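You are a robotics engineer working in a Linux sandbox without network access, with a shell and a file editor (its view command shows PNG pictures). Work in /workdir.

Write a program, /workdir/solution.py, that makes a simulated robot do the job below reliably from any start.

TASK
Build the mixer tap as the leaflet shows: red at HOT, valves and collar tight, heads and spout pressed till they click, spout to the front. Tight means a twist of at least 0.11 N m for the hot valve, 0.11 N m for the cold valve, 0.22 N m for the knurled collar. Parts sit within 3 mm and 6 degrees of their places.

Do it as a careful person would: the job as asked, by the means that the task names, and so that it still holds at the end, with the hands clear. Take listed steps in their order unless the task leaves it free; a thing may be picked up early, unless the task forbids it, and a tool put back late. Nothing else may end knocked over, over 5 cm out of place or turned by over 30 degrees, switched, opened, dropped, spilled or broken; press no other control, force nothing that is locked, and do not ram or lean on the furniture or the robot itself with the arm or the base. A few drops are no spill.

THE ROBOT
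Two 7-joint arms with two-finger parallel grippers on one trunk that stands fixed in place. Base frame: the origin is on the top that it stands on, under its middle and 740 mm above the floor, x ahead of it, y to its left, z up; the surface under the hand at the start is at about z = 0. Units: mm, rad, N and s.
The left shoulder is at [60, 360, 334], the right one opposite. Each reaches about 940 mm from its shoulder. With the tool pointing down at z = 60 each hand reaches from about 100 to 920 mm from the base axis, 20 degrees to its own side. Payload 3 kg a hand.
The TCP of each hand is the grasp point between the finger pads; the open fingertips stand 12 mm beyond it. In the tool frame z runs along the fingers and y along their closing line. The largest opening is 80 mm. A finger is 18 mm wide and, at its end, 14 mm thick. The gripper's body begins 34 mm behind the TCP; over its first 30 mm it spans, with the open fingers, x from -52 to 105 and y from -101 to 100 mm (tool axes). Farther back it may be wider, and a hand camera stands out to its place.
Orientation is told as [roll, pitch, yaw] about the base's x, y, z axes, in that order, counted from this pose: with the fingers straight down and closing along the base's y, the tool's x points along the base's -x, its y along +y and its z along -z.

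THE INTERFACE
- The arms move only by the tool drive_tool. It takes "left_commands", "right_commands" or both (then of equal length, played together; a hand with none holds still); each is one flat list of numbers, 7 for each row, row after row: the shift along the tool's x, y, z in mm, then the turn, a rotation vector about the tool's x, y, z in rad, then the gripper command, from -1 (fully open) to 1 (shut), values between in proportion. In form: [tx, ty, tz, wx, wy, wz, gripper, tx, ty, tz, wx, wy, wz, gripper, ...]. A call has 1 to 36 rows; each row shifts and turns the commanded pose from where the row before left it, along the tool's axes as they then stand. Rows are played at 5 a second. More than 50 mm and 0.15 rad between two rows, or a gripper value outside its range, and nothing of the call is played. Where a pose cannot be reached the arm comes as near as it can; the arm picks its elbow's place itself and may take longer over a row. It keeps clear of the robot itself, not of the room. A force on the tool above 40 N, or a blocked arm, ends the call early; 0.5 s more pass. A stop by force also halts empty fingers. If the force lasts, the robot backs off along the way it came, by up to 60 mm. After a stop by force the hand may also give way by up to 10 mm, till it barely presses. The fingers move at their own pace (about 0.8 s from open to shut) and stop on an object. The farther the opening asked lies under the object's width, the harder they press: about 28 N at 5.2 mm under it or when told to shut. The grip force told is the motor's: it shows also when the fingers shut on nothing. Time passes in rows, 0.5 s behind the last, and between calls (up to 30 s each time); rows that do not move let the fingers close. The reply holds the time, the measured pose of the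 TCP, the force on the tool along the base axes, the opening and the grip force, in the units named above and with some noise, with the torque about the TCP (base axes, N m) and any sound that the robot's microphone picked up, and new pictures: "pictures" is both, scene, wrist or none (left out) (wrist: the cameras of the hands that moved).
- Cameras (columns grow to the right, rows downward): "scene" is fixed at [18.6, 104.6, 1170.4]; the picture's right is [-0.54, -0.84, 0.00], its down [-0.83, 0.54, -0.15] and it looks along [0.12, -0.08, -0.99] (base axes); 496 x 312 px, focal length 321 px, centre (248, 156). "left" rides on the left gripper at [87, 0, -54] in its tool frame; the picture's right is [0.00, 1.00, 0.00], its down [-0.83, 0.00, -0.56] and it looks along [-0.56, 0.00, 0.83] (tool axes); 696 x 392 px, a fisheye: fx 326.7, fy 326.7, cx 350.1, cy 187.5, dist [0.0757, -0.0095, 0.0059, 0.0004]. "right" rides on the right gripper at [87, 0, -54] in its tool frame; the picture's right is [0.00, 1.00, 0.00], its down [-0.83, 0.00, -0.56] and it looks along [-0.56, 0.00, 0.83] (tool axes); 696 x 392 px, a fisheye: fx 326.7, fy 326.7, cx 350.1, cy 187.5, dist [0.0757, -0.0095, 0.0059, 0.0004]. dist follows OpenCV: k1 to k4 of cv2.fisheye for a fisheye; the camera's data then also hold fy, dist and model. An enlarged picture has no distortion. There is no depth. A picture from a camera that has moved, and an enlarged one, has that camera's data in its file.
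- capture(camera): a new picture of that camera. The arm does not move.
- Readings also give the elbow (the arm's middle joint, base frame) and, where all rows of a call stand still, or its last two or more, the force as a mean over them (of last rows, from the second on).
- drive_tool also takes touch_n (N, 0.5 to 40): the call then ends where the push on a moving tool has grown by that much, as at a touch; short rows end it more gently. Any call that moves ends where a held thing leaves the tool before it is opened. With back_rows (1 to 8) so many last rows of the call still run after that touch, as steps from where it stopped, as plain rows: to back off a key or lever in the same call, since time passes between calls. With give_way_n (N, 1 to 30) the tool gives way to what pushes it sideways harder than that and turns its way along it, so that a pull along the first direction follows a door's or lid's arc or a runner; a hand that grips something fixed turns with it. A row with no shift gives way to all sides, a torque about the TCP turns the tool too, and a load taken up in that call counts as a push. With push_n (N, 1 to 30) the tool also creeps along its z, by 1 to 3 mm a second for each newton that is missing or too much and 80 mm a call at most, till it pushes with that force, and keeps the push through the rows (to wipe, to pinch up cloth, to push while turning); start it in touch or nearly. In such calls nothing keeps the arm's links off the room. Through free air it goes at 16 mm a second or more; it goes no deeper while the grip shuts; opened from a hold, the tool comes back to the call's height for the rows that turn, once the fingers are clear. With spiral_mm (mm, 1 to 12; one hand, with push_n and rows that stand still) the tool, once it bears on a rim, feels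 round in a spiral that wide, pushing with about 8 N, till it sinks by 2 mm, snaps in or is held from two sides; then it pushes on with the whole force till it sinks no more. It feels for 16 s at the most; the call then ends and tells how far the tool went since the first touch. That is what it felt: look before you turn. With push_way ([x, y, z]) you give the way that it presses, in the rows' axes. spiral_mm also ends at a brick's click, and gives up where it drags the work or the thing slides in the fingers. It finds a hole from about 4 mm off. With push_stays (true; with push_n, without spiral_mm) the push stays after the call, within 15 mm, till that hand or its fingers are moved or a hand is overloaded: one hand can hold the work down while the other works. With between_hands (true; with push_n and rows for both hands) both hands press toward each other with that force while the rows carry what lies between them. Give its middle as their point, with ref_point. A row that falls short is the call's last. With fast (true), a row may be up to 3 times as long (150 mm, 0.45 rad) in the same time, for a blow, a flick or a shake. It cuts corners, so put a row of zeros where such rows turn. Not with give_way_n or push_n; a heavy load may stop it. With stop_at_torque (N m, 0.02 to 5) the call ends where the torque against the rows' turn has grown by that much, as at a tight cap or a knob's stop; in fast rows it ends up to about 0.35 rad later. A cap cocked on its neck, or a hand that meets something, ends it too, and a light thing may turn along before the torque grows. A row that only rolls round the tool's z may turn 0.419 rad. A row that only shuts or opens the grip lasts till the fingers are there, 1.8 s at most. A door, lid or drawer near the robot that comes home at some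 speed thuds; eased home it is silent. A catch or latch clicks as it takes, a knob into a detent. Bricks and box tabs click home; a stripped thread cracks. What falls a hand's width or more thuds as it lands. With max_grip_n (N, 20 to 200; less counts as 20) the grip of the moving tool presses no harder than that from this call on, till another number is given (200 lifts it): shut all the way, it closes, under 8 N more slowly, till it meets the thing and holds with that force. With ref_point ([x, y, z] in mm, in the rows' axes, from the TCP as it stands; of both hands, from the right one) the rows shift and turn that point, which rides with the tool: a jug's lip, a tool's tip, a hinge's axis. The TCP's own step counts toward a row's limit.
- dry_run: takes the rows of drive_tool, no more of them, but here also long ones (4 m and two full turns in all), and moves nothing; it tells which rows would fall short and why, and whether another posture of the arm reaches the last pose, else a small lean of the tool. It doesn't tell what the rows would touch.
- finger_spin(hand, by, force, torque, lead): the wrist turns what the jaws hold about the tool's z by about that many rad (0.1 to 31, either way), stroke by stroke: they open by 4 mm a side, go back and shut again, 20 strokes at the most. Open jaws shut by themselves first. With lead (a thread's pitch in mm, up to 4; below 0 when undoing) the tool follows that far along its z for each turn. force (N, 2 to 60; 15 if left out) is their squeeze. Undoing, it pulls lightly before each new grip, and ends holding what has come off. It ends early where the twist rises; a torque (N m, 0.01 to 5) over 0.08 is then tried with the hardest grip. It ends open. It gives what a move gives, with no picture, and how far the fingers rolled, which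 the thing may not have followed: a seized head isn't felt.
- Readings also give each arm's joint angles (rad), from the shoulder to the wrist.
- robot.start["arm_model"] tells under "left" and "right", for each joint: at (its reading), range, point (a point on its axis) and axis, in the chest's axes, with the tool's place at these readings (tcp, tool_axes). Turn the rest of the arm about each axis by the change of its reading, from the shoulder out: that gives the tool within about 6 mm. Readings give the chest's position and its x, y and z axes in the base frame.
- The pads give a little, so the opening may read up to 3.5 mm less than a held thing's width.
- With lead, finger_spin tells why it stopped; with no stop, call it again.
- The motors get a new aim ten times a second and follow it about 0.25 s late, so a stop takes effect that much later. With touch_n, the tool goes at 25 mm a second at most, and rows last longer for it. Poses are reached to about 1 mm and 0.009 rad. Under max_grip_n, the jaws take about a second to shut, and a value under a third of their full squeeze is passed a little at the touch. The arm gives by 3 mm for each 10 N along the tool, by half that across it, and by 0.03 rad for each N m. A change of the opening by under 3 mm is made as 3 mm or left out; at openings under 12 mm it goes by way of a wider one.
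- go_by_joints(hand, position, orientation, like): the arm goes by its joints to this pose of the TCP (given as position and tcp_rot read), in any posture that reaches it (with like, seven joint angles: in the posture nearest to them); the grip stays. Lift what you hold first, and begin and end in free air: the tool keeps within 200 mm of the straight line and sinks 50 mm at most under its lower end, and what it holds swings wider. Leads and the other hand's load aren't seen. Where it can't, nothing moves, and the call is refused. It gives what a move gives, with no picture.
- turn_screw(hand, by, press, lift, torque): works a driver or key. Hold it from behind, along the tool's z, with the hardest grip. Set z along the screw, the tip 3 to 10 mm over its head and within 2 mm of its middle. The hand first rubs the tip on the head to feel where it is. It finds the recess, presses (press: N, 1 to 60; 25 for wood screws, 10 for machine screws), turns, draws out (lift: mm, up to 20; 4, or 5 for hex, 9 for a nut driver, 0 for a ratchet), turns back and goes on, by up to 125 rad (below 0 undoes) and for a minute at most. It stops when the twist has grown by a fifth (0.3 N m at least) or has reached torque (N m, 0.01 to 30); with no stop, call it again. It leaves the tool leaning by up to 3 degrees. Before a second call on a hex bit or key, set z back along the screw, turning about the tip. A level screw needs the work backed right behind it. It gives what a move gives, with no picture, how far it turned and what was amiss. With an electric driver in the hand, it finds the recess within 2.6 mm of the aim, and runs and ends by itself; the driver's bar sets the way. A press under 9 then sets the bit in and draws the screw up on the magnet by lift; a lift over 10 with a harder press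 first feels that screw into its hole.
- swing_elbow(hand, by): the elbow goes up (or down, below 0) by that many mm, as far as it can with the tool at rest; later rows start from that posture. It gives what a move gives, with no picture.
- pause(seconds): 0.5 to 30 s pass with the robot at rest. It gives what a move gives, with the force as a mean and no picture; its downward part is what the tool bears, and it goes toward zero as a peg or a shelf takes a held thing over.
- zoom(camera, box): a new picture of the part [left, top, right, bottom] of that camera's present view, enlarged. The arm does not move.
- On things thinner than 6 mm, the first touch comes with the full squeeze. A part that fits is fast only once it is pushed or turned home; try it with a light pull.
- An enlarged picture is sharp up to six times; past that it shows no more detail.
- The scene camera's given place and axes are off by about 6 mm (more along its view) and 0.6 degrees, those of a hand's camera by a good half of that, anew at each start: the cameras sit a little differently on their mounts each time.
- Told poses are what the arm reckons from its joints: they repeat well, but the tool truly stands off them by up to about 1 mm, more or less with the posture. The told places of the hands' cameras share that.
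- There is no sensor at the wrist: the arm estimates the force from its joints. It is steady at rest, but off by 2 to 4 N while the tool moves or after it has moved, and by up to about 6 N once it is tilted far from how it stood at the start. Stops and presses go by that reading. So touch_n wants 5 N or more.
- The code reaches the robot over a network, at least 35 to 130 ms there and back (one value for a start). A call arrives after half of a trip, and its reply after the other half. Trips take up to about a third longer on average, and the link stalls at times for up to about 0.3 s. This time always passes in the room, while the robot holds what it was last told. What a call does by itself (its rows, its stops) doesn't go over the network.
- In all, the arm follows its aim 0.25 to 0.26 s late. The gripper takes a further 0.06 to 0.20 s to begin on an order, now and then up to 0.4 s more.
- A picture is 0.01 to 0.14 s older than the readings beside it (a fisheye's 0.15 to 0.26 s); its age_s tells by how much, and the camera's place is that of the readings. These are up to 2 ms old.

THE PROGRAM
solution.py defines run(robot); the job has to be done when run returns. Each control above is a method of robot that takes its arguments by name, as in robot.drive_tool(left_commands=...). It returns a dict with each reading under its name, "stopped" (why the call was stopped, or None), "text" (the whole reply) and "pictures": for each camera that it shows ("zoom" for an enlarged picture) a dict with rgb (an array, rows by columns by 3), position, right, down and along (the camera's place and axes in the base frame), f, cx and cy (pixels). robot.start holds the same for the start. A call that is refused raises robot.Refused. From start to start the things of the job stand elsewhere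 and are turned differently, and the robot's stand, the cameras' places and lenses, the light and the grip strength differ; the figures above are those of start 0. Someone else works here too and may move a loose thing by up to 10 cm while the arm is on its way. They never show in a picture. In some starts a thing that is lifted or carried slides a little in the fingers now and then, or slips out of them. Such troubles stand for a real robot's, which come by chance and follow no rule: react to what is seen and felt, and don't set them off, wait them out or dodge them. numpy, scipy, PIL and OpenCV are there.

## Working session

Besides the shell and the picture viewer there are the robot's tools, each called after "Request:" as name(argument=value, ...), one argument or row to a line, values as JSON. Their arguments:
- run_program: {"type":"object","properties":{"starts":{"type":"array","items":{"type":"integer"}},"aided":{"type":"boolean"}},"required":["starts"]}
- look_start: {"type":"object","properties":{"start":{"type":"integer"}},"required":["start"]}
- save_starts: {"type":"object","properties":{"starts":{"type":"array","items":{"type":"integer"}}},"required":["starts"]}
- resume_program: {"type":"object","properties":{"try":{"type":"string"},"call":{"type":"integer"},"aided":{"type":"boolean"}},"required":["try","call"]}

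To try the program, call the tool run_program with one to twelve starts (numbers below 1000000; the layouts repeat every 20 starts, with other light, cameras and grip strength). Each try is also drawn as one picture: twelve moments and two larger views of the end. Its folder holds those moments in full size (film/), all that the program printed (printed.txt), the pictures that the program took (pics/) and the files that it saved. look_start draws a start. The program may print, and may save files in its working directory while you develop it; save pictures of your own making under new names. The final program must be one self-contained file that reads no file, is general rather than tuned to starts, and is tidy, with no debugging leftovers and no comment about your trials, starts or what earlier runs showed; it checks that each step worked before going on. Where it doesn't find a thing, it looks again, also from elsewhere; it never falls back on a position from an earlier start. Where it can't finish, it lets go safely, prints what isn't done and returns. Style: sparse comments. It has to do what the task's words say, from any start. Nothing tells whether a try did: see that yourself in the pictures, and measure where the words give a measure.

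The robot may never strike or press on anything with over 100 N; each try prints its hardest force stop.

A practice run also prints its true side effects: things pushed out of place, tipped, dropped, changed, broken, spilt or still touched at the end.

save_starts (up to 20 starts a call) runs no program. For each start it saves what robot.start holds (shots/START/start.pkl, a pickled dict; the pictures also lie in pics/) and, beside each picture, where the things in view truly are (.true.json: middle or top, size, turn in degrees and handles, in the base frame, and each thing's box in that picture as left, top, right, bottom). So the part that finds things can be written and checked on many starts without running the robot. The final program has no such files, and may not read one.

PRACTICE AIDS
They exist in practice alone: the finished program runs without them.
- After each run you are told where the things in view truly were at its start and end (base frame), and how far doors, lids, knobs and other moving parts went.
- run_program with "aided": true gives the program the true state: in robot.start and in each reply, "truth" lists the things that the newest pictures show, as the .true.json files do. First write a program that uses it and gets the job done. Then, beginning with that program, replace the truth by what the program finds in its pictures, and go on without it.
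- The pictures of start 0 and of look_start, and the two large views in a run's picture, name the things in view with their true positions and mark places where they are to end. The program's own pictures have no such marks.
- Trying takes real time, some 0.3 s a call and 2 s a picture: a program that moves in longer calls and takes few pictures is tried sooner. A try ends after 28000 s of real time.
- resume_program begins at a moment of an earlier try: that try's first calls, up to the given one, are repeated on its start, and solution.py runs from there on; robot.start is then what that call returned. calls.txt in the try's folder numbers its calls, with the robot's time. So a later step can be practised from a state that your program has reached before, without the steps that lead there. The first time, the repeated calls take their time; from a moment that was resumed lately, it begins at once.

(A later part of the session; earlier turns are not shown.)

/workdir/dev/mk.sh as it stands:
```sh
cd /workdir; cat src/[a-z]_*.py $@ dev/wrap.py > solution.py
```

Request:
run_program(
  starts=[116,117,118,119,120,121,122,123,124,125,126,127],
)

```text
start 116: the program ran to its end; ended at 1262 s after 766 calls; force stops 0; side effects: none; picture: runs/059_start116/film.png
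truly, at the start (base frame, mm): valve shroud middle [80.0, 134.0, 22.0], turned -34.0 degrees; valve shroud middle [464.0, 243.0, 22.0], turned 94.0 degrees; spout bush middle [370.0, 232.0, 13.0], turned -101.0 degrees; hot valve middle [413.0, 551.0, 11.0], turned 21.0 degrees; hot tap head middle [358.0, -241.0, 16.0], turned -118.0 degrees; cold valve middle [315.0, 363.0, 33.0], turned -90.0 degrees; cold tap head middle [105.0, -190.0, 16.0], turned -130.0 degrees; knurled collar middle [114.0, -97.0, 10.0], turned -105.0 degrees; swan neck spout middle [317.0, -150.0, 115.0], turned -90.0 degrees; leaflet middle [605.0, 54.0, 133.0], turned -91.0 degrees
truly, at the end (base frame, mm): valve shroud middle [275.0, 11.0, 104.0], turned -50.0 degrees; valve shroud middle [276.0, 190.0, 104.0], turned 79.0 degrees; spout bush middle [275.0, 100.0, 102.0], turned -147.0 degrees; hot valve middle [275.0, 190.0, 113.0], turned -105.0 degrees; hot tap head middle [275.0, 190.0, 143.0], turned -87.0 degrees; cold valve middle [275.0, 10.0, 113.0], turned -114.0 degrees; cold tap head middle [275.0, 10.0, 143.0], turned -145.0 degrees; knurled collar middle [275.0, 100.0, 109.0], turned 43.0 degrees; swan neck spout middle [216.0, 100.0, 195.0], turned -90.0 degrees
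The cold valve is tight at 0.55 N m.
The hot valve is tight at 0.52 N m.
Trying again: no free way for the right arm.
Trying again: no free way for the right arm.
The collar is tight at 0.64 N m.

start 117: the program ran to its end; ended at 1444 s after 868 calls; force stops 0; side effects: none; picture: runs/059_start117/film.png
truly, at the start (base frame, mm): valve shroud middle [321.0, -5.0, 22.0], turned -171.0 degrees; valve shroud middle [320.0, 128.0, 22.0], turned 175.0 degrees; spout bush middle [8.0, 195.0, 13.0], turned 42.0 degrees; hot valve middle [265.0, 368.0, 33.0], turned -90.0 degrees; hot tap head middle [267.0, -295.0, 16.0], turned -71.0 degrees; cold valve middle [265.0, 313.0, 33.0], turned -90.0 degrees; cold tap head middle [92.0, -167.0, 16.0], turned -67.0 degrees; knurled collar middle [163.0, -175.0, 10.0], turned -90.0 degrees; swan neck spout middle [267.0, -200.0, 115.0], turned -90.0 degrees; leaflet middle [534.0, -19.0, 133.0], turned -79.0 degrees
truly, at the end (base frame, mm): valve shroud middle [225.0, -41.0, 104.0], turned 174.0 degrees; valve shroud middle [224.0, 141.0, 104.0], turned 161.0 degrees; spout bush middle [225.0, 50.0, 103.0], turned 25.0 degrees; hot tap head middle [225.0, 140.0, 143.0], turned -101.0 degrees; cold tap head middle [225.0, -40.0, 143.0], turned 8.0 degrees; knurled collar middle [225.0, 50.0, 109.0], turned 17.0 degrees; swan neck spout middle [166.0, 49.0, 195.0], turned -89.0 degrees
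The hot valve is tight at 0.45 N m.
The cold valve is tight at 0.45 N m.
Trying again: the cold head slipped out of the fingers.
The collar is tight at 0.59 N m.
Trying again: the spout slipped out of the fingers.
Trying again: the spout cannot be taken upright.
Trying again: the spout needs a new grip.

start 118: the program ran to its end; ended at 1503 s after 929 calls; force stops 0; side effects: none; picture: runs/059_start118/film.png
truly, at the start (base frame, mm): valve shroud middle [200.0, -1.0, 22.0], turned -100.0 degrees; valve shroud middle [69.0, 141.0, 22.0], turned -74.0 degrees; spout bush middle [378.0, 151.0, 13.0], turned 1.0 degrees; hot valve middle [232.0, 161.0, 11.0], turned -95.0 degrees; hot tap head middle [326.0, -527.0, 16.0], turned -71.0 degrees; cold valve middle [315.0, 63.0, 33.0], turned -90.0 degrees; cold tap head middle [249.0, -539.0, 16.0], turned -105.0 degrees; knurled collar middle [200.0, -450.0, 10.0], turned -61.0 degrees; swan neck spout middle [317.0, -450.0, 115.0], turned -90.0 degrees; leaflet middle [570.0, -207.0, 133.0], turned -104.0 degrees
truly, at the end (base frame, mm): valve shroud middle [275.0, -111.0, 104.0], turned -121.0 degrees; valve shroud middle [276.0, -289.0, 104.0], turned 74.0 degrees; spout bush middle [275.0, -200.0, 103.0], turned -9.0 degrees; hot valve middle [275.0, -110.0, 113.0], turned -60.0 degrees; hot tap head middle [275.0, -109.0, 143.0], turned 13.0 degrees; cold valve middle [275.0, -290.0, 113.0], turned -180.0 degrees; cold tap head middle [275.0, -290.0, 143.0], turned -30.0 degrees; knurled collar middle [275.0, -200.0, 109.0], turned -25.0 degrees; swan neck spout middle [216.0, -200.0, 195.0], turned -90.0 degrees
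The cold valve is tight at 0.74 N m.
The hot valve is tight at 0.78 N m.
The collar is tight at 0.77 N m.
Trying again: the spout did not go home.
Trying again: the spout did not go home.
Trying again: the spout is not where it was.
Trying again: the spout needs a new grip.

start 119: the program ran to its end; ended at 1358 s after 799 calls; force stops 0; side effects: none; picture: runs/059_start119/film.png
truly, at the start (base frame, mm): valve shroud middle [185.0, 260.0, 22.0], turned 35.0 degrees; valve shroud middle [167.0, -41.0, 22.0], turned -151.0 degrees; spout bush middle [115.0, 176.0, 13.0], turned 140.0 degrees; hot valve middle [233.0, 332.0, 11.0], turned -76.0 degrees; hot tap head middle [347.0, -390.0, 16.0], turned -51.0 degrees; cold valve middle [315.0, 263.0, 33.0], turned -90.0 degrees; cold tap head middle [246.0, -321.0, 16.0], turned -58.0 degrees; knurled collar middle [208.0, -252.0, 10.0], turned -87.0 degrees; swan neck spout middle [317.0, -250.0, 115.0], turned -90.0 degrees; leaflet middle [562.0, -32.0, 133.0], turned -101.0 degrees; thread tape reel middle [740.0, -510.0, 8.0], turned -90.0 degrees
truly, at the end (base frame, mm): valve shroud middle [276.0, 91.0, 104.0], turned -55.0 degrees; valve shroud middle [274.0, -90.0, 104.0], turned 29.0 degrees; spout bush middle [275.0, 0.0, 103.0], turned 124.0 degrees; hot valve middle [275.0, 90.0, 113.0], turned -115.0 degrees; hot tap head middle [275.0, 90.0, 143.0], turned -96.0 degrees; cold valve middle [275.0, -90.0, 113.0], turned 135.0 degrees; cold tap head middle [275.0, -90.0, 143.0], turned 32.0 degrees; knurled collar middle [275.0, 0.0, 109.0], turned 125.0 degrees; swan neck spout middle [216.0, 0.0, 195.0], turned -90.0 degrees
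The cold valve is tight at 0.50 N m.
The hot valve is tight at 0.52 N m.
The collar is tight at 0.74 N m.

start 120: the program ran to its end; ended at 1280 s after 795 calls; force stops 0; side effects: none; picture: runs/059_start120/film.png
truly, at the start (base frame, mm): valve shroud middle [186.0, 77.0, 22.0], turned -69.0 degrees; valve shroud middle [210.0, 495.0, 22.0], turned -96.0 degrees; spout bush middle [125.0, 192.0, 13.0], turned 69.0 degrees; hot valve middle [384.0, 489.0, 11.0], turned -19.0 degrees; hot tap head middle [366.0, -278.0, 16.0], turned 123.0 degrees; cold valve middle [315.0, 363.0, 33.0], turned -90.0 degrees; cold tap head middle [250.0, -230.0, 16.0], turned 176.0 degrees; knurled collar middle [193.0, 5.0, 10.0], turned -77.0 degrees; swan neck spout middle [317.0, -150.0, 115.0], turned -90.0 degrees; leaflet middle [578.0, 73.0, 133.0], turned -93.0 degrees
truly, at the end (base frame, mm): valve shroud middle [275.0, 190.0, 104.0], turned 122.0 degrees; valve shroud middle [275.0, 10.0, 104.0], turned 172.0 degrees; spout bush middle [275.0, 101.0, 102.0], turned 54.0 degrees; hot valve middle [275.0, 190.0, 113.0], turned -112.0 degrees; hot tap head middle [275.0, 190.0, 143.0], turned -71.0 degrees; cold valve middle [275.0, 10.0, 113.0], turned -113.0 degrees; cold tap head middle [275.0, 10.0, 143.0], turned 147.0 degrees; knurled collar middle [275.0, 100.0, 109.0], turned 133.0 degrees; swan neck spout middle [216.0, 100.0, 195.0], turned -90.0 degrees
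The cold valve is tight at 0.62 N m.
The hot valve is tight at 0.59 N m.
The collar is tight at 0.78 N m.

start 121: the program ran to its end; ended at 1475 s after 896 calls; force stops 0; side effects: none; picture: runs/059_start121/film.png
truly, at the start (base frame, mm): valve shroud middle [223.0, 540.0, 22.0], turned -171.0 degrees; valve shroud middle [175.0, 674.0, 22.0], turned 5.0 degrees; spout bush middle [394.0, 243.0, 13.0], turned -30.0 degrees; hot valve middle [299.0, 621.0, 11.0], turned 109.0 degrees; hot tap head middle [369.0, -164.0, 16.0], turned -91.0 degrees; cold valve middle [315.0, 463.0, 33.0], turned -90.0 degrees; cold tap head middle [143.0, -167.0, 16.0], turned 18.0 degrees; swan neck spout middle [317.0, -50.0, 115.0], turned -90.0 degrees; leaflet middle [588.0, 275.0, 133.0], turned -93.0 degrees
truly, at the end (base frame, mm): valve shroud middle [276.0, 109.0, 104.0], turned -10.0 degrees; valve shroud middle [274.0, 290.0, 104.0], turned -100.0 degrees; spout bush middle [275.0, 200.0, 102.0], turned -70.0 degrees; hot valve middle [275.0, 290.0, 113.0], turned -90.0 degrees; hot tap head middle [275.0, 290.0, 143.0], turned -16.0 degrees; cold valve middle [275.0, 110.0, 113.0], turned -157.0 degrees; cold tap head middle [275.0, 110.0, 143.0], turned -25.0 degrees; knurled collar middle [275.0, 200.0, 109.0], turned -36.0 degrees; swan neck spout middle [216.0, 200.0, 195.0], turned -90.0 degrees
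The cold valve is tight at 0.63 N m.
The hot valve is tight at 0.46 N m.
Trying again: the cold head slipped out of the fingers.
Trying again: the cold head slipped out of the fingers.
Trying again: no free way for the right arm.
Trying again: the cold head cannot be brought to its seat.
Trying again: the cold head cannot be brought to its seat.
Trying again: no free way for the right arm.
Trying again: the cold head cannot be brought to its seat.
Trying again: the cold head cannot be brought to its seat.
Trying again: the cold head slipped out of the fingers.
The collar is tight at 0.61 N m.

start 122: the program ran to its end; ended at 1414 s after 890 calls; force stops 0; side effects: none; picture: runs/059_start122/film.png
truly, at the start (base frame, mm): valve shroud middle [112.0, 108.0, 22.0], turned 117.0 degrees; valve shroud middle [384.0, 203.0, 22.0], turned -145.0 degrees; spout bush middle [148.0, 224.0, 13.0], turned -162.0 degrees; hot valve middle [442.0, 341.0, 11.0], turned 73.0 degrees; hot tap head middle [400.0, -371.0, 16.0], turned -119.0 degrees; cold valve middle [315.0, 263.0, 33.0], turned -90.0 degrees; cold tap head middle [289.0, -351.0, 16.0], turned -76.0 degrees; knurled collar middle [131.0, -226.0, 10.0], turned -77.0 degrees; swan neck spout middle [317.0, -250.0, 115.0], turned -90.0 degrees; leaflet middle [594.0, 8.0, 133.0], turned -71.0 degrees
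truly, at the end (base frame, mm): valve shroud middle [274.0, 90.0, 104.0], turned 176.0 degrees; valve shroud middle [276.0, -90.0, 104.0], turned -159.0 degrees; spout bush middle [275.0, 0.0, 102.0], turned -123.0 degrees; hot valve middle [275.0, 90.0, 113.0], turned -135.0 degrees; hot tap head middle [275.0, 90.0, 143.0], turned 124.0 degrees; cold valve middle [275.0, -90.0, 113.0], turned 126.0 degrees; cold tap head middle [275.0, -90.0, 143.0], turned 29.0 degrees; knurled collar middle [275.0, 0.0, 109.0], turned -140.0 degrees; swan neck spout middle [216.0, 0.0, 195.0], turned -90.0 degrees
The cold valve is tight at 0.34 N m.
Trying again: the hot valve slipped out of the fingers.
The hot valve is tight at 0.38 N m.
Trying again: the hot head slipped out of the fingers.
Trying again: the hot head has moved.
The collar is tight at 0.60 N m.

start 123: the program ran to its end; ended at 1200 s after 748 calls; force stops 0; side effects: none; picture: runs/059_start123/film.png
truly, at the start (base frame, mm): valve shroud middle [416.0, 249.0, 22.0], turned -103.0 degrees; valve shroud middle [420.0, 374.0, 22.0], turned 26.0 degrees; spout bush middle [125.0, 577.0, 13.0], turned -53.0 degrees; hot valve middle [315.0, 518.0, 33.0], turned -90.0 degrees; hot tap head middle [311.0, -173.0, 16.0], turned -98.0 degrees; cold valve middle [329.0, 398.0, 12.0], turned 39.0 degrees; cold tap head middle [195.0, -134.0, 16.0], turned 166.0 degrees; knurled collar middle [108.0, -18.0, 10.0], turned -129.0 degrees; swan neck spout middle [317.0, -50.0, 115.0], turned -90.0 degrees; leaflet middle [578.0, 194.0, 133.0], turned -94.0 degrees
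truly, at the end (base frame, mm): valve shroud middle [275.0, 110.0, 104.0], turned -133.0 degrees; valve shroud middle [275.0, 289.0, 104.0], turned 103.0 degrees; spout bush middle [275.0, 200.0, 103.0], turned 169.0 degrees; hot valve middle [275.0, 290.0, 113.0], turned -105.0 degrees; hot tap head middle [275.0, 290.0, 143.0], turned -113.0 degrees; cold valve middle [275.0, 110.0, 113.0], turned -105.0 degrees; cold tap head middle [275.0, 110.0, 143.0], turned 166.0 degrees; knurled collar middle [275.0, 200.0, 109.0], turned 51.0 degrees; swan neck spout middle [216.0, 199.0, 195.0], turned -89.0 degrees
The hot valve is tight at 0.62 N m.
The cold valve is tight at 0.35 N m.
The collar is tight at 0.68 N m.

start 124: the program ran to its end; ended at 1155 s after 683 calls; force stops 1, the hardest at 40 N; side effects: none; picture: runs/059_start124/film.png
truly, at the start (base frame, mm): valve shroud middle [95.0, 95.0, 22.0], turned 105.0 degrees; valve shroud middle [366.0, 206.0, 22.0], turned -32.0 degrees; spout bush middle [92.0, 179.0, 13.0], turned -63.0 degrees; hot valve middle [333.0, 481.0, 11.0], turned 149.0 degrees; hot tap head middle [296.0, -206.0, 16.0], turned -81.0 degrees; cold valve middle [315.0, 363.0, 33.0], turned -90.0 degrees; cold tap head middle [121.0, -114.0, 16.0], turned 153.0 degrees; knurled collar middle [137.0, -42.0, 10.0], turned -76.0 degrees; swan neck spout middle [317.0, -150.0, 115.0], turned -90.0 degrees; leaflet middle [608.0, 133.0, 133.0], turned -91.0 degrees; thread tape reel middle [740.0, -410.0, 8.0], turned -90.0 degrees
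truly, at the end (base frame, mm): valve shroud middle [275.0, 10.0, 104.0], turned 86.0 degrees; valve shroud middle [275.0, 190.0, 104.0], turned -44.0 degrees; spout bush middle [275.0, 100.0, 102.0], turned -79.0 degrees; hot valve middle [275.0, 190.0, 113.0], turned -89.0 degrees; hot tap head middle [275.0, 190.0, 143.0], turned -96.0 degrees; cold valve middle [275.0, 10.0, 113.0], turned -113.0 degrees; cold tap head middle [275.0, 10.0, 143.0], turned 138.0 degrees; knurled collar middle [275.0, 100.0, 109.0], turned -153.0 degrees; swan neck spout middle [216.0, 100.0, 195.0], turned -90.0 degrees
The cold valve is tight at 0.48 N m.
The hot valve is tight at 0.51 N m.
Trying again: the hot shroud is not where it was.
The collar is tight at 0.71 N m.

start 125: the program ran to its end; ended at 1211 s after 700 calls; force stops 0; side effects: none; picture: runs/059_start125/film.png
truly, at the start (base frame, mm): valve shroud middle [68.0, 150.0, 22.0], turned -161.0 degrees; valve shroud middle [412.0, 377.0, 22.0], turned -7.0 degrees; spout bush middle [490.0, 432.0, 13.0], turned -74.0 degrees; hot valve middle [254.0, 569.0, 11.0], turned -175.0 degrees; hot tap head middle [381.0, -260.0, 16.0], turned -114.0 degrees; cold valve middle [315.0, 363.0, 33.0], turned -90.0 degrees; cold tap head middle [268.0, -224.0, 16.0], turned -55.0 degrees; knurled collar middle [125.0, -97.0, 10.0], turned -106.0 degrees; swan neck spout middle [317.0, -150.0, 115.0], turned -90.0 degrees; leaflet middle [544.0, 96.0, 133.0], turned -85.0 degrees
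truly, at the end (base frame, mm): valve shroud middle [274.0, 11.0, 104.0], turned -176.0 degrees; valve shroud middle [275.0, 189.0, 104.0], turned 3.0 degrees; spout bush middle [275.0, 100.0, 102.0], turned -107.0 degrees; hot valve middle [275.0, 190.0, 113.0], turned -151.0 degrees; hot tap head middle [275.0, 190.0, 143.0], turned -129.0 degrees; cold valve middle [275.0, 10.0, 113.0], turned -113.0 degrees; cold tap head middle [275.0, 10.0, 143.0], turned -115.0 degrees; knurled collar middle [275.0, 100.0, 109.0], turned 8.0 degrees; swan neck spout middle [216.0, 100.0, 195.0], turned -90.0 degrees
The cold valve is tight at 0.63 N m.
The hot valve is tight at 0.40 N m.
The collar is tight at 0.75 N m.

start 126: the program ran to its end; ended at 1209 s after 720 calls; force stops 0; side effects: none; picture: runs/059_start126/film.png
truly, at the start (base frame, mm): valve shroud middle [375.0, 291.0, 22.0], turned -36.0 degrees; valve shroud middle [210.0, 319.0, 22.0], turned 98.0 degrees; spout bush middle [211.0, 563.0, 13.0], turned 146.0 degrees; hot valve middle [315.0, 418.0, 33.0], turned -90.0 degrees; hot tap head middle [326.0, -248.0, 16.0], turned -87.0 degrees; cold valve middle [315.0, 363.0, 33.0], turned -90.0 degrees; cold tap head middle [206.0, -273.0, 16.0], turned -114.0 degrees; knurled collar middle [105.0, -38.0, 10.0], turned -125.0 degrees; swan neck spout middle [317.0, -150.0, 115.0], turned -90.0 degrees; leaflet middle [566.0, 40.0, 133.0], turned -76.0 degrees
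truly, at the end (base frame, mm): valve shroud middle [274.0, 190.0, 104.0], turned -51.0 degrees; valve shroud middle [275.0, 10.0, 104.0], turned 6.0 degrees; spout bush middle [275.0, 100.0, 103.0], turned -77.0 degrees; hot valve middle [275.0, 190.0, 113.0], turned -103.0 degrees; hot tap head middle [275.0, 190.0, 143.0], turned -101.0 degrees; cold valve middle [275.0, 10.0, 113.0], turned -114.0 degrees; cold tap head middle [275.0, 10.0, 143.0], turned -99.0 degrees; knurled collar middle [275.0, 100.0, 109.0], turned 171.0 degrees; swan neck spout middle [216.0, 100.0, 195.0], turned -90.0 degrees
The hot valve is tight at 0.56 N m.
The cold valve is tight at 0.69 N m.
Trying again: no free way for the right arm.
The collar is tight at 0.90 N m.

start 127: the program ran to its end; ended at 1218 s after 719 calls; force stops 0; side effects: none; picture: runs/059_start127/film.png
truly, at the start (base frame, mm): valve shroud middle [371.0, 166.0, 22.0], turned 5.0 degrees; valve shroud middle [149.0, 253.0, 22.0], turned -2.0 degrees; spout bush middle [110.0, 122.0, 13.0], turned -8.0 degrees; hot valve middle [315.0, 418.0, 33.0], turned -90.0 degrees; hot tap head middle [431.0, -225.0, 16.0], turned -89.0 degrees; cold valve middle [315.0, 363.0, 33.0], turned -90.0 degrees; cold tap head middle [134.0, -128.0, 16.0], turned -127.0 degrees; knurled collar middle [161.0, 11.0, 10.0], turned -90.0 degrees; swan neck spout middle [317.0, -150.0, 115.0], turned -90.0 degrees; leaflet middle [543.0, 196.0, 133.0], turned -86.0 degrees; thread tape reel middle [740.0, -410.0, 8.0], turned -90.0 degrees
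truly, at the end (base frame, mm): valve shroud middle [275.0, 191.0, 104.0], turned -10.0 degrees; valve shroud middle [275.0, 11.0, 104.0], turned 16.0 degrees; spout bush middle [275.0, 100.0, 102.0], turned -44.0 degrees; hot valve middle [275.0, 190.0, 113.0], turned -105.0 degrees; hot tap head middle [275.0, 190.0, 143.0], turned -104.0 degrees; cold valve middle [275.0, 10.0, 113.0], turned -112.0 degrees; cold tap head middle [275.0, 10.0, 143.0], turned 97.0 degrees; knurled collar middle [275.0, 100.0, 109.0], turned 12.0 degrees; swan neck spout middle [216.0, 100.0, 195.0], turned -90.0 degrees
The hot valve is tight at 0.60 N m.
The cold valve is tight at 0.82 N m.
Trying again: the cold head is not where it was.
The collar is tight at 0.83 N m.
```

```bash
cd /workdir; cp solution.py data/final_v2.py; ls runs/059_start124; n=$(grep -n "passed its limit" runs/059_start124/calls.txt | head -1 | cut -d: -f1); echo $n; head -3 runs/059_start124/calls.txt | cut -c1-200; [ -n "$n" ] && sed -n "$((n-4)),$((n+3))p" runs/059_start124/calls.txt | cut -c1-220
```

```text
calls.txt
film
film.png
pics
printed.txt
solution.py

1 1.0 s drive_tool
2 1.0 s zoom
3 1.1 s zoom
```

View /workdir/runs/059_start121/film.png

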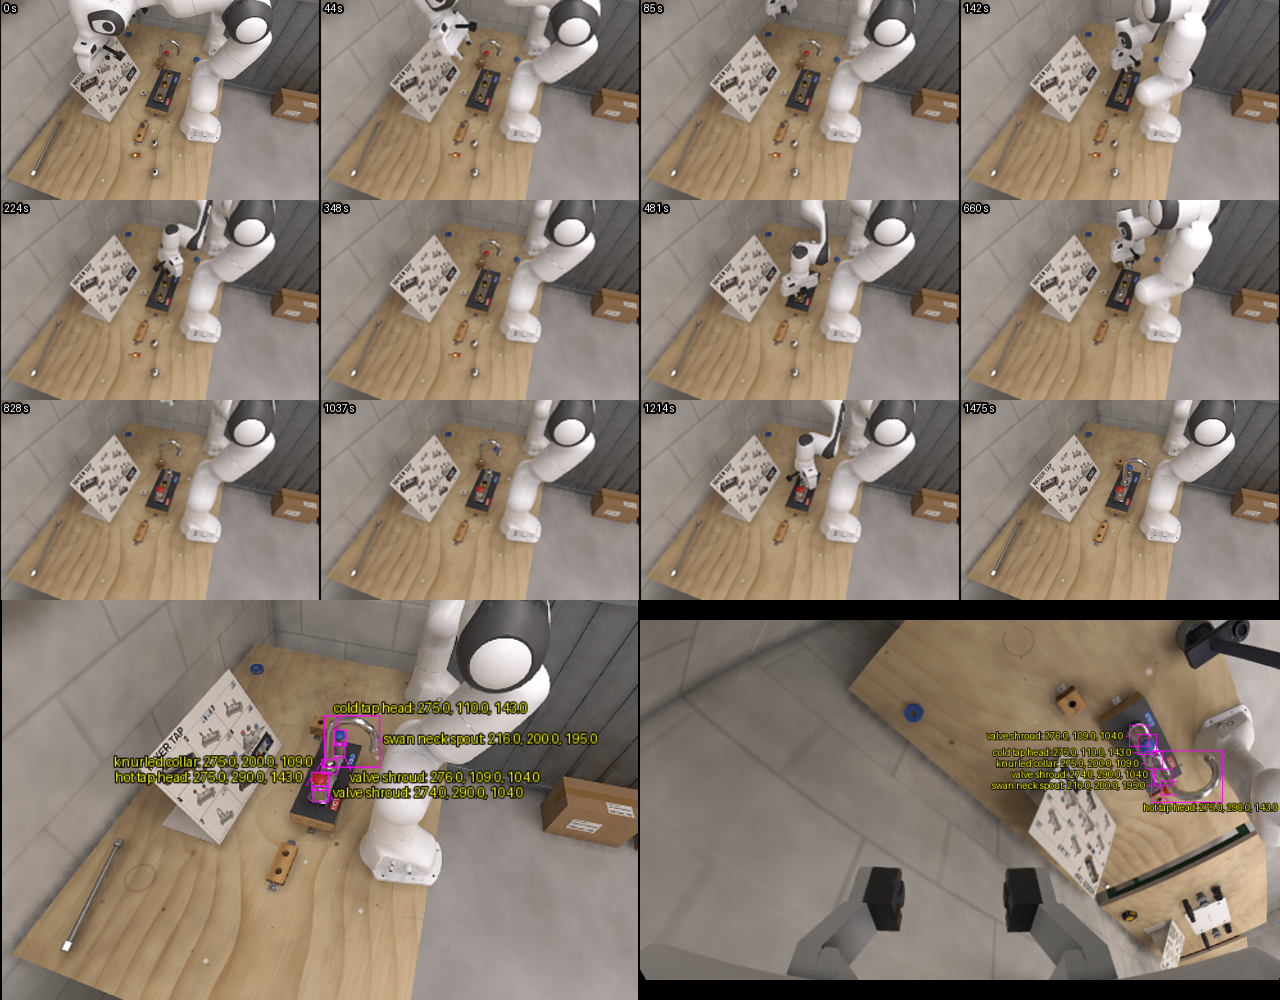

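```bash
cd /workdir; cat src/i_handling.py
```

```text
# ---------------------------------------------------------------- fetching

SWIVEL = np.array([0, 0.7, -0.7])
Plan = namedtuple('Plan', 'merit pick')
Push = namedtuple('Push', 'stance stroke shift')


class Handler:
    """Takes parts from the bench and brings them over their places."""

    def __init__(self, room, bench):
        self.room, self.bench, self.arms = room, bench, list(room.arms.values())

    def pick_stance(self, arms, part, grips):
        rim = part.middle + 8 * UP + 12 * heading(ROUND[::6])
        return self.room.stance(arms, grips, part.approach(grips.R), [part.name], watched=rim)

    def place_stance(self, arm, load):
        part = load.part
        yaws, penalty = (np.pi + SWIVEL, 2.5 * abs(SWIVEL)) if isinstance(part, Spout) else (ROUND[::2], 0)
        grips = load.grips(self.bench.seat(part.seat) + part.rest * UP, self.bench.axes @ turn(2, yaws), part.width + 14, penalty)
        return self.room.stance([arm], grips, (part.entry + 48 - part.rest) * UP, [part.name, 'seats'])

    def plan(self, part):
        """The best way to take a part so that it can be fitted, or turned up, without a new grip; or None."""
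        best = None
        for grips in part.grips():
            for arm in self.arms:
                hopeless = best is not None and -grips.penalty[0] < best.merit
                pick = None if hopeless else self.pick_stance([arm], part, grips)
                place = pick and (pick._replace(merit=0.) if part.toppled else self.place_stance(arm, Load(part, pick.p, pick.R)))
                if place and (best is None or pick.merit + place.merit > best.merit):
                    best = Plan(pick.merit + place.merit, pick)
        return best

    def look_closely(self, arm, part):
        view, expected = arm.view_of(part, part.foot, part.axes), copy(part)
        for _ in range(3):
            score, foot, axes = part.match(view, part.middle) if part.toppled else part.refit(view)
            note('look', part.name, score, foot, foot - part.foot, axes[:, 0], axes[:, 2])
            if score < (0.45 if part.toppled else part.least_score):
                raise Missing(part, 'is not where it was')
            shift = flat_distance(foot, part.foot)
            self.bench.note(part, foot, axes)
            if shift < 3.5:
                break
        if flat_distance(part.middle, expected.middle) > 8 or np.linalg.norm(part.axes - expected.axes) > 0.6:
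            raise Setback(f'the {part.name} has moved')

    def descend(self, stance, p, R):
        """Goes down to a pose near the stance's own, feeling for anything in the way."""
        arm, hover = stance.arm, p + stance.hover - stance.p
        with self.room.trying(stance):
            arm.reach(hover, R)
            if not arm.in_reach(p, R, step=40):
                raise Setback(f'the {arm.side} arm falls short')
            arm.way_out = hover
            for point in np.linspace(hover, p, 2 if self.room.link_gap(arm) > 70 else 7)[1:]:
                if arm.line(point, R, step=5, touch_n=10)['stopped'] or np.linalg.norm(arm.p - point) > 4:
                    raise Setback(f'the {arm.side} hand met something')
                if self.room.link_gap(arm) < 10:
                    raise Setback(f'the {arm.side} arm swings too near to something')
        arm.settle(p, R)

    def come_over(self, part, stance):
        """Takes up a stance over the part and gives its pose, corrected by a close look."""
        arm, hold = stance.arm, Load(part, stance.p, stance.R)
        arm.set_opening(stance.opening)
        self.room.take_up(stance)
        with self.room.trying(stance):
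            self.look_closely(arm, part)
            p, R = hold.tool_pose(part.foot, part.axes)
            if self.room.thing_gap(placed(arm.tool(), p, R), [part.name]) < 0:
                raise Setback(f'no room at the {part.name}')
        return p, R

    def take(self, part, stance):
        arm = stance.arm
        self.descend(stance, *self.come_over(part, stance))
        arm.set_opening(0)
        if arm.opening < 5:
            raise Missing(part, 'was not between the fingers')
        arm.load = Load(part, arm.p, arm.R)
        arm.load.centre()
        arm.load.width, arm.load.origin = arm.opening, stance
        del self.room.solids[part.name]
        resting = part.foot, part.axes
        try:
            self.lift(arm)
        except Setback:
            if arm.load:
                self.let_go(arm)
                self.bench.note(part, *resting)
            raise
        arm.way_out[2] = max(arm.way_out[2], arm.p[2])
        arm.withdraw()
        self.check_hold(arm)
        return arm

    def lift(self, arm):
        part = arm.load.part
        top = arm.p[2] + part.lift
        if isinstance(part, Spout) and part.stands:
            self.ease_out(arm, arm.p[2] + 40)
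        arm.reach(at_height(arm.p, top), arm.R, step=4, touch_n=20)

    @staticmethod
    def ease_out(arm, top):
        """The spout catches on its block's rim, so it is drawn out with a yielding hand."""
        for nudge in ((-2, 0), (-2, 0), (0, 2), (2, -4), (2, 2)):
            arm.line(arm.p + arm.load.part.axes[:, :2] @ nudge, arm.R)
            if not arm.line(at_height(arm.p, top), arm.R, step=2, touch_n=18, give_way_n=2)['stopped']:
                return
            arm.line(arm.p - UP, arm.R)
        raise Setback('the spout sticks in its block')

    def look_from_aside(self, arm):
        """A spout that hangs by its bend hides itself from the hand's own camera, so the other hand looks."""
        load, other, middle = arm.load, self.room.arms[OTHER[arm.side]], arm.p - 95 * UP
        yaws, tilts = ROUND.repeat(2), np.resize([-0.5, -0.25], 2 * len(ROUND))
        tools = turn(2, yaws) @ TOOL_DOWN @ turn(1, tilts)
        sights = tools @ MOUNT_AXES[:, 2]
        grips = grips_at(middle - 340 * sights - tools @ MOUNT, yaws, tilts, 80, 5 - 5 * abs(sights @ arm.R[:, 1]))
        stance = required(self.room.stance([other], grips, 0 * UP), 'no view of the held spout')
        self.room.take_up(stance)
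        other.set_opening(80)
        view = other.close_up(middle, 140)
        self.room.park(other)
        return best_fit([load.look(arm, view, load.part.play), load.hung(arm.R).look(arm, view, HUNG_PLAY)])

    def check_hold(self, arm):
        load, part = arm.load, arm.load.part
        if part.toppled:
            return
        score, foot, axes = load.look(arm, arm.view_of(part, arm.p + arm.R @ load.foot, arm.R @ load.axes), part.play)
        note('hold', score, foot - load.foot, Rotation.from_matrix(axes @ load.axes.T).as_rotvec() * 57.3, truly(arm))
        if isinstance(part, Spout) and (score < 0.55 or load.off_axis and abs(load.axes[1, 1]) > 0.9):
            score, foot, axes = self.look_from_aside(arm)
            note('aside', score, foot - load.foot, Rotation.from_matrix(axes @ load.axes.T).as_rotvec() * 57.3)
        if score > 0.42 and (isinstance(part, Spout) or np.linalg.norm(foot - load.foot) > 2):
            load.foot, load.axes = foot, axes
            note('updated', truly(arm))

    def let_go(self, arm):
        load, arm.load = arm.load, None
        self.bench.note(load.part, arm.p + arm.R @ load.foot, arm.R @ load.axes)
        arm.set_opening(min(arm.opening + 16, 80))
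        if isinstance(load.part, Spout) and load.part.stands:
            arm.way_out = arm.p + load.part.approach(arm.R) / 2
        arm.withdraw()

    def free_spots(self, part, count):
        """Bare spots of the bench in easy reach, picked at random, each with a penalty for being far or cramped."""
        spots = self.room.random.choice(GRID[self.bench.bare & (abs(GRID[..., 0] - 410) < 160) & (abs(GRID[..., 1]) < 640)], count)
        room = self.room.thing_gap(np.column_stack([spots + 110 * UP, np.full(count, 110.)])[:, None], [part.name])
        penalty = np.maximum(30 - room, 0) / 30 + np.linalg.norm(spots - part.foot, axis=1) / 900
        return spots[room > 10], penalty[room > 10]

    def spare_place(self, arm, load):
        """A stance in which to put a part down where it can be taken well; or None. A toppled one gets a quarter turn."""
        part = load.part
        hand = part.axes @ load.axes.T
        for least, angle in product(np.linspace(-1.5, -5, 8), (1.57, 1.35, 0) if part.toppled else (0,)):
            pose = hand @ turn(1, np.copysign(angle, -hand[2, 0])) @ load.axes if angle else part.rest_axes(part.axes)
            spots, penalty = self.free_spots(part, 120)
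            axes = turn(2, self.room.random.choice(ROUND, len(spots))) @ pose
            grips = load.grips(part.foot_at(spots + 4 * UP, axes), axes, 80, penalty + 1.5 * (part.toppled and not angle))
            stance = self.room.stance([arm], grips, HOVER * UP, [part.name])
            if stance and stance.merit > least:
                moved = copy(part)
                moved.foot, moved.axes, moved.ground = *part.settled(stance.p + stance.R @ load.foot, stance.R @ load.axes), 0.
                plan = self.room.thing_gap(placed(part.balls(), moved.foot, moved.axes), [part.name]) > 15 and self.plan(moved)
                if plan and plan.merit > max(least, -2.4):
                    return stance
        return None

    def lower(self, stance, p, R, depth, slack):
        """Feels the held part down to a pose over the last `depth` mm, searching if it stays more than `slack` short."""
        arm = stance.arm
        self.descend(stance._replace(p=stance.p + depth * UP), p + depth * UP, R)
        arm.line(p - 2 * UP, R, step=2, touch_n=6)
        if arm.p[2] - p[2] > slack:
            arm.push_down(10, spiral_mm=4)

    def put_down(self, stance):
        part = stance.arm.load.part
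        self.room.take_up(stance)
        self.lower(stance, stance.p - 6 * UP, stance.R, 32, np.inf)
        self.let_go(stance.arm)
        self.bench.note(part, *part.settled(part.foot, part.axes))

    def put_back(self, arm):
        part, stance = arm.load.part, arm.load.origin
        self.room.travel(arm, stance.posture)
        self.check_hold(arm)
        p, R = arm.load.tool_pose(part.foot, part.axes)
        self.lower(stance, p, R, max(part.lift, 32), 10)
        if arm.p[2] - p[2] > 25:
            raise Setback(f'the {part.name} does not go back to its place')
        self.let_go(arm)

    def put_away(self, arm):
        part = arm.load.part
        spare = None if isinstance(part, Spout) and part.stands else self.spare_place(arm, arm.load)
        if spare:
            self.put_down(spare)
        else:
            self.put_back(arm)

    def move_out(self, part, pick):
        """Puts the part down at a free spot, if this hold allows it."""
        note('move_out', part.name, pick.merit)
        spare = self.spare_place(pick.arm, Load(part, pick.p, pick.R))
        if spare:
            arm = self.take(part, pick)
            self.put_down(self.spare_place(arm, arm.load) or spare)
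        else:
            self.room.failed.append(pick)

    def openness(self, part, shift):
        """How far a part would stand from the tall things around it after a shift."""
        above = np.array([[[*(part.middle + shift + 60 * UP), 0.]]])
        return np.log(np.clip(self.room.hand_room(above, [part.name]), 0, 90) + 15).sum()

    def push_plan(self, part, arm, load):
        """A stance with the held spout's stem behind a part, the stroke from there and the part's shift; or None."""
        shifts = sorted(np.vstack([length * heading(ROUND[::2]) for length in (0, 30, 55, 80)]), key=lambda s: -self.openness(part, s))
        body, shares = placed(part.balls(), part.foot, part.axes), np.linspace(0, 1, 7)[:, None, None]
        skip = [part.name, load.part.name]
        for shift in takewhile(any, shifts):
            gaps = self.room.thing_gap(body + shares * [*shift, 0], skip)
            if gaps.min() < min(gaps[0], 0) - 1:
                continue
            behind = unit(shift) * ((body[:, 3] + (part.middle - body[:, :3]) @ unit(shift)).max() + 17)
            stroke, leans = shift + 8 * unit(shift), self.room.random.uniform(-0.3, 0.3, (10 * len(ROUND), 3)) * [1, 1, 0]
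            grips = load.grips(at_height(part.middle - behind, part.ground + 8), rotation(leans) @ turn(2, ROUND.repeat(10)),
                               load.part.width + 14, np.linalg.norm(leans, axis=1))
            tools = placed(np.vstack([hand_balls(grips.opening[0]), load.balls()]), grips.p, grips.R)
            clear = np.min(self.room.hand_room(tools[:, None] + shares * [*stroke, 0], skip), (0, 2)) > 1
            stance = clear.any() and self.room.stance([arm], Grips(*(values[clear] for values in grips)), HOVER * UP, skip)
            if stance:
                return Push(stance, stroke, shift)
        return None

    def push_out(self, part):
        """Slides a part that no hand can get at toward open bench, with the spout's stem as a longer finger."""
        spout = self.bench.spout
        holds = spout.grips() if spout is not part and spout.stands and spout.name in self.room.solids else []
        picks = filter(None, (self.pick_stance([arm], spout, grips) for grips in holds for arm in self.arms))
        plans = [(pick, self.push_plan(part, pick.arm, Load(spout, pick.p, pick.R))) for pick in picks]
        plans = [Plan(pick.merit + push.stance.merit + 5 * self.openness(part, push.shift), pick._replace(parking=push.stance.parking))
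                 for pick, push in plans if push]
        if not plans:
            raise Missing(part, 'is out of reach')
        arm = self.take(spout, best_fit(plans).pick)
        stance, stroke, shift = required(self.push_plan(part, arm, arm.load), f'no room behind the {part.name}')
        note('push', part.name, stance.merit, shift)
        self.room.take_up(stance)
        del self.room.solids[part.name]
        self.descend(stance, stance.p, stance.R)
        arm.line(stance.p + stroke, stance.R, step=4, touch_n=10)
        arm.way_out = arm.p + HOVER * UP - 5 * unit(shift)
        arm.withdraw()
        part.foot = part.foot + shift
        self.put_back(arm)
        self.bench.find_again(part)

    def fetch(self, part):
        """Takes a part, after setting it on its foot or moving it out of a corner if need be."""
        for attempt in range(9):
            plan = self.plan(part)
            note('=====', part.name, plan and plan.merit)
            merit = plan.merit if plan else -np.inf
            cornered = merit < -2.5 and not (isinstance(part, Spout) and part.stands)
            pick = cornered and self.pick_stance(self.arms, part, self.room.roomiest(part.awkward_grips, [part.name]))
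            if pick and pick.merit > merit + 1.5:
                self.move_out(part, pick)
            elif plan and part.toppled:
                self.move_out(part, plan.pick)
            elif plan:
                return self.take(part, plan.pick)
            elif attempt % 3 == 2:
                self.push_out(part)
        raise Missing(part, 'cannot be taken upright')

    def bring(self, arm):
        """Carries the held part over its seat."""
        stance = required(self.place_stance(arm, arm.load), f'the {arm.load.part.name} cannot be brought to its seat')
        self.room.take_up(stance)
        upright = stance.R @ arm.load.axes
        self.check_hold(arm)
        return stance, upright
```

```bash
cd /workdir; cat src/e_plan.py; sh dev/mk.sh
```

```text
# ---------------------------------------------------------------- planning

OTHER = {'left': 'right', 'right': 'left'}
PARKED = [np.array([swing, -0.45, 0, 1.45, 0, 2.0, -0.8]) for swing in (0., -0.8, -1.55)]
SWING = np.array([1, 1, 1, 1, 0.7, 0.7, 0.4])
STRAY_TOP = 45.  # A part that was moved unseen may stand anywhere.
Grips = namedtuple('Grips', 'p R opening penalty')
Stance = namedtuple('Stance', 'merit arm p R opening hover posture parking')


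def alike(q, other):
    return abs(q - other).max() < 0.25


class Room:
    """What stands on the bench, and collision-free ways around it."""

    def __init__(self, arms):
        self.arms = arms
        self.solids = {'unseen': [Solid([600, 0, 0], [450, 1000, 280])]}
        self.set_walls(np.array([225., 200., 0.]))
        self.random = np.random.default_rng(0)
        self.failed = []

    def set_walls(self, tap):
        """The back wall, its shelf and the side wall, which stand fixed around the tap."""
        self.solids['walls'] = [Solid(at_height(tap, 0) + centre, half) for centre, half in (
            ([745, 0, 500], [200, 2000, 1500]), ([520, 0, 1240], [200, 2000, 500]), ([0, -1090, 500], [2000, 200, 1500]))]

    def thing_gap(self, balls, skip=()):
        flat = balls.reshape(-1, 4)
        low, high = (flat[:, :3] - flat[:, 3:]).min(0) - 60, (flat[:, :3] + flat[:, 3:]).max(0) + 60
        near = [s for name, solids in self.solids.items() if name not in skip for s in solids
                if (s.centre + s.extent > low).all() and (s.centre - s.extent < high).all()]
        return solid_gap(balls, near)

    def link_gap(self, arm):
        return self.thing_gap(np.vstack(arm_balls(arm.side, arm.q, arm.tool())[3:7]))

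    def gaps(self, side, q, tool, skip=(), others=None):
        """Free room of postures: toward the things, and toward the robot for each posture of the other arm."""
        balls = arm_balls(side, q, tool)
        outer, moving = np.concatenate(balls[3:7], -2), np.concatenate(balls[1:], -2)
        things = np.minimum(self.thing_gap(balls[7], skip), self.thing_gap(outer) - 15)
        things = np.minimum(things, (outer[..., 2] - outer[..., 3]).min(-1) - 15)
        own = np.minimum.reduce([solid_gap(moving, MAST), solid_gap(np.concatenate(balls[5:], -2), PLINTHS),
                                 ball_gap(np.concatenate(balls[5:], -2), np.concatenate(balls[:2], -2)),
                                 ball_gap(np.concatenate(balls[6:], -2), balls[2]), 2 * ball_gap(balls[5], balls[2]) - 30,
                                 ball_gap(balls[7], balls[5][..., :5, :]) + 8]) - 2
        other = self.arms[OTHER[side]]
        between = [0.7 * (ball_gap(moving, np.vstack(arm_balls(other.side, o, other.tool()))) - 26)
                   for o in ([other.q] if others is None else others)]
        return things, np.minimum(own, between)

    def chain(self, side, points, R, tool, skip=(), roll_room=0.):
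        """The best run of neighbouring postures through points: (merit, postures, parking of the other arm)."""
        sets = [postures(side, p, R) for p in points]
        if not all(len(s) for s in sets):
            return None
        run = [sets[0]]
        for s in sets[1:]:
            run.append(s[((run[-1][:, None] - s) ** 2).sum(-1).argmin(1)])
        run = np.stack(run, 1)
        lengths = np.linalg.norm(np.diff(points, axis=0), axis=1)
        swerve = (abs(np.diff(run, axis=1)).max(-1) / (0.15 + lengths / 110)).max(-1, initial=0)
        margin = joint_margin(run).min(1)
        roll = np.minimum(run[..., 6] - JOINT_RANGE[6, 0], JOINT_RANGE[6, 1] - run[..., 6]).min(1)
        elbow = forward(side, run[:, 0])[0][3][:, 2]
        merit = (1.5 * np.sqrt(np.minimum(margin / 0.3, 1)) - 1.5 - np.maximum(swerve - 0.4, 0)
                 - np.maximum(480 - elbow, 0) / 400 - 0.12 * abs(run[:, 0, [2, 4]]).sum(1) - 0.05 * abs(run[:, 0, 6] + 0.8))
        order = [i for i in np.argsort(-merit) if swerve[i] < 1 and margin[i] > 0.03 and roll[i] > roll_room][:24]
        if not order:
            return None
        other = self.arms[OTHER[side]]
        parkings = [other.q] if self.arms[side].load or other.load else [
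            q for q in PARKED if self.thing_gap(np.vstack(arm_balls(other.side, q, other.tool())[3:])) > 20]
        things, robot = self.gaps(side, run[order], tool, skip, parkings)
        robot = np.minimum(robot.min(-1), 25)
        things, free = things.min(-1), robot.max(0)
        merit = np.where((things > 1) & (free > 0.5), merit[order] + 0.6 * np.log(np.maximum(free, 0.5) / 25), -np.inf)
        i = merit.argmax()
        if merit[i] == -np.inf:
            return None
        return merit[i], run[order[i]], parkings[np.argmax(robot[:, i] * [1 if alike(q, other.q) else 0.7 for q in parkings])]

    def hand_room(self, hands, skip):
        """Free room of hands: toward the things, and toward the robot's fixed parts."""
        lowest = (hands[..., 2] - hands[..., 3]).min(-1)
        return np.minimum(self.thing_gap(hands, skip), np.where(lowest > 0.5, np.inf, lowest)), solid_gap(hands, MAST + PLINTHS + COLUMNS) - 2

    def roomiest(self, family, skip):
        """A spread of grips from family(dice), each bettered step by step toward more room for the hand."""
        dice = self.random.random((30, 120, 5))
        dice[..., 0] = np.linspace(0, 1, 120)
        for spread in (0.2, 0.15, 0.1, 0.06, 0.03, 0):
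            grips = family(dice.reshape(-1, 5))
            room = np.array(self.hand_room(placed(hand_balls(grips.opening), grips.p, grips.R), skip))
            merits = (0.55 * np.log(np.clip(room, 2, [[12], [25]])) + np.minimum(room - 2, 0)).sum(0) - grips.penalty
            best = dice[merits.reshape(30, 120).argmax(0), np.arange(120)]
            dice = np.clip(best + spread * self.random.normal(0, [0.15, 1, 1, 1, 1], dice.shape), 0, 1)
            dice[0] = best
        return family(best)

    def stance(self, arms, grips, rise, skip=(), sweep=0., watched=None):
        """The best of the arms and grips to work in, coming straight from `rise` away; or None."""
        tools, hovers = hand_balls(grips.opening), grips.p + rise
        hands = np.concatenate([placed(tools, grips.p + share * rise, grips.R) for share in (0, 0.15, 0.4, 0.7, 1)]
                               + [placed(tools, grips.p, grips.R @ turn(2, sweep * k / 4)) for k in range(-4, 5) if sweep], -2)
        things, robot = self.hand_room(hands, skip)
        order = np.flatnonzero((things > 1.5) & (robot > 0.5))
        merits = 0.5 * np.log(np.minimum(things[order] / 12, 1)) - grips.penalty[order]
        if watched is not None and len(order):
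            merits -= 2 * self.hidden_share((hovers + grips.R @ MOUNT)[order], watched, skip)
        hopes = merits + 0.6 * np.log(np.minimum(robot[order] / 25, 1))
        best = None
        for hope, merit, i in sorted(zip(hopes, merits, order), reverse=True)[:150]:
            for arm in arms:
                doubt = sum(failed.arm is arm and np.linalg.norm(failed.p - grips.p[i]) < 15
                            and np.linalg.norm(failed.R - grips.R[i]) < 0.3 for failed in self.failed)
                found = (best is None or hope - doubt > best.merit + 0.1) and self.chain(
                    arm.side, [hovers[i], grips.p[i]], grips.R[i], tools[i], skip, sweep)
                if found and (best is None or merit - doubt + found[0] > best.merit):
                    best = Stance(merit - doubt + found[0], arm, *(v[i] for v in grips[:3]), hovers[i], found[1][0], found[2])
        return best

    def hidden_share(self, eyes, points, skip):
        lines = points[:, None] + (eyes[:, None] - points)[:, :, None] * np.linspace(0, 1, 30)[:, None] ** 2
        return (self.thing_gap(np.concatenate([lines, 0 * lines[..., :1]], -1), skip) < 0).mean(1)

    @contextmanager
    def trying(self, stance):
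        """A stance in which something goes wrong stays on the list of those to shun."""
        self.failed.append(stance)
        yield
        self.failed.pop()

    def take_up(self, stance):
        other = self.arms[OTHER[stance.arm.side]]
        with self.trying(stance):
            if not alike(other.q, stance.parking):
                if not any(alike(stance.arm.q, q) for q in PARKED) and any(alike(other.q, q) for q in PARKED):
                    self.travel(stance.arm, PARKED[0])
                self.travel(other, stance.parking)
            self.travel(stance.arm, stance.posture)

    def way(self, arm, goal, margin):
        """Postures that lead to the goal by straight joint moves: the direct way, bent until it keeps clear."""
        tool, ends = arm.tool(), np.array([arm.q, goal])
        _, _, end_points, end_axes = forward(arm.side, ends)

        def free(q):
            things, robot = self.gaps(arm.side, q, tool)
            _, _, p, R = forward(arm.side, q)
            hand = placed(tool, p, R)
            return np.stack([things, (hand[..., 2] - hand[..., 3]).min(-1) - STRAY_TOP, 2 * robot[0], 200 * joint_margin(q), poise(p, R)], -1)

        def poise(p, R):
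            """A load is carried level, low and without detours."""
            if arm.load is None:
                return np.full(p.shape[:-1], 100.)
            tilt = np.linalg.norm(R[..., None, 2, :] - end_axes[:, 2], axis=-1).sum(-1) - np.linalg.norm(end_axes[0, 2] - end_axes[1, 2])
            detour = np.linalg.norm(p[..., None, :] - end_points, axis=-1).sum(-1) - np.linalg.norm(end_points[0] - end_points[1])
            return 70 / (1 + 1.3 * tilt + detour / 120)

        def lack(q, share=1.):
            away = abs(q[..., None, :] - ends).max(-1)[..., None]
            wanted = np.minimum(margin, (at_ends + 60 * away).min(-2))
            return np.maximum(np.minimum(wanted, share * wanted) - free(q), 0)

        def clear(a, b, share):
            return not lack(np.linspace(a, b, int(np.linalg.norm((b - a) * SWING) / 0.03) + 2), share).any()

        def corners(x):
            return np.vstack([ends[0], x.reshape(-1, 7), ends[1]])

        def cost(x):
            return np.r_[lack(blend @ corners(x)).ravel(), strides @ corners(x).ravel()]

        def slopes(x):
            nudged = lack((blend @ corners(x))[:, None] + 1e-3 * np.eye(8, 7, -1))
            rise = np.einsum('njk,nc->nkcj', (nudged[:, 1:] - nudged[:, :1]) / 1e-3, blend)
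            return np.vstack([rise.reshape(-1, 42), strides])[:, 7:-7]

        at_ends = free(ends) - 2
        if clear(*ends, 0.8):
            return [goal]
        blend = np.maximum(1 - abs(np.linspace(0, 5, 41)[1:-1, None] - np.arange(6)), 0)
        strides = 12 * np.kron(np.diff(np.eye(6), axis=0), np.diag(SWING))
        direct, arch = np.linspace(*ends, 6)[1:-1], np.array([[0.7], [1], [1], [0.7]])
        for attempt in range(12):
            guess = direct + arch * (attempt % 3 + 1) / 3 * (PARKED[0] - direct) * [attempt % 2, 1, 1, 1, 1, 1, 0]
            guess += arch * self.random.normal(0, 0.05 * attempt, 7)
            path = list(corners(least_squares(cost, guess.ravel(), slopes, ftol=0.01, max_nfev=40).x))
            if all(clear(a, b, 0.5) for a, b in zip(path, path[1:])):
                for i in range(4, 0, -1):
                    if clear(path[i - 1], path[i + 1], 0.8):
                        del path[i]
                return path[1:]
        return None

    def travel(self, arm, goal):
        for margin, hop in ((40, 1.1), (25, 0.6), (55, 0.4), (14, 0.3)):
            try:
                for q in self.way(arm, goal, margin) or []:
                    for step in np.linspace(arm.q, q, int((abs(q - arm.q) * SWING).max() / hop) + 2)[1:]:
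                        arm.jump(step)
            except arm.robot.Refused:
                continue
            _, _, p, R = forward(arm.side, goal)
            if np.linalg.norm(arm.p - p) < 8 and np.linalg.norm(arm.R - R) < 0.1:
                return
        raise Setback(f'no free way for the {arm.side} arm')

    def park(self, arm):
        if not any(alike(arm.q, q) for q in PARKED):
            self.travel(arm, PARKED[0])
```

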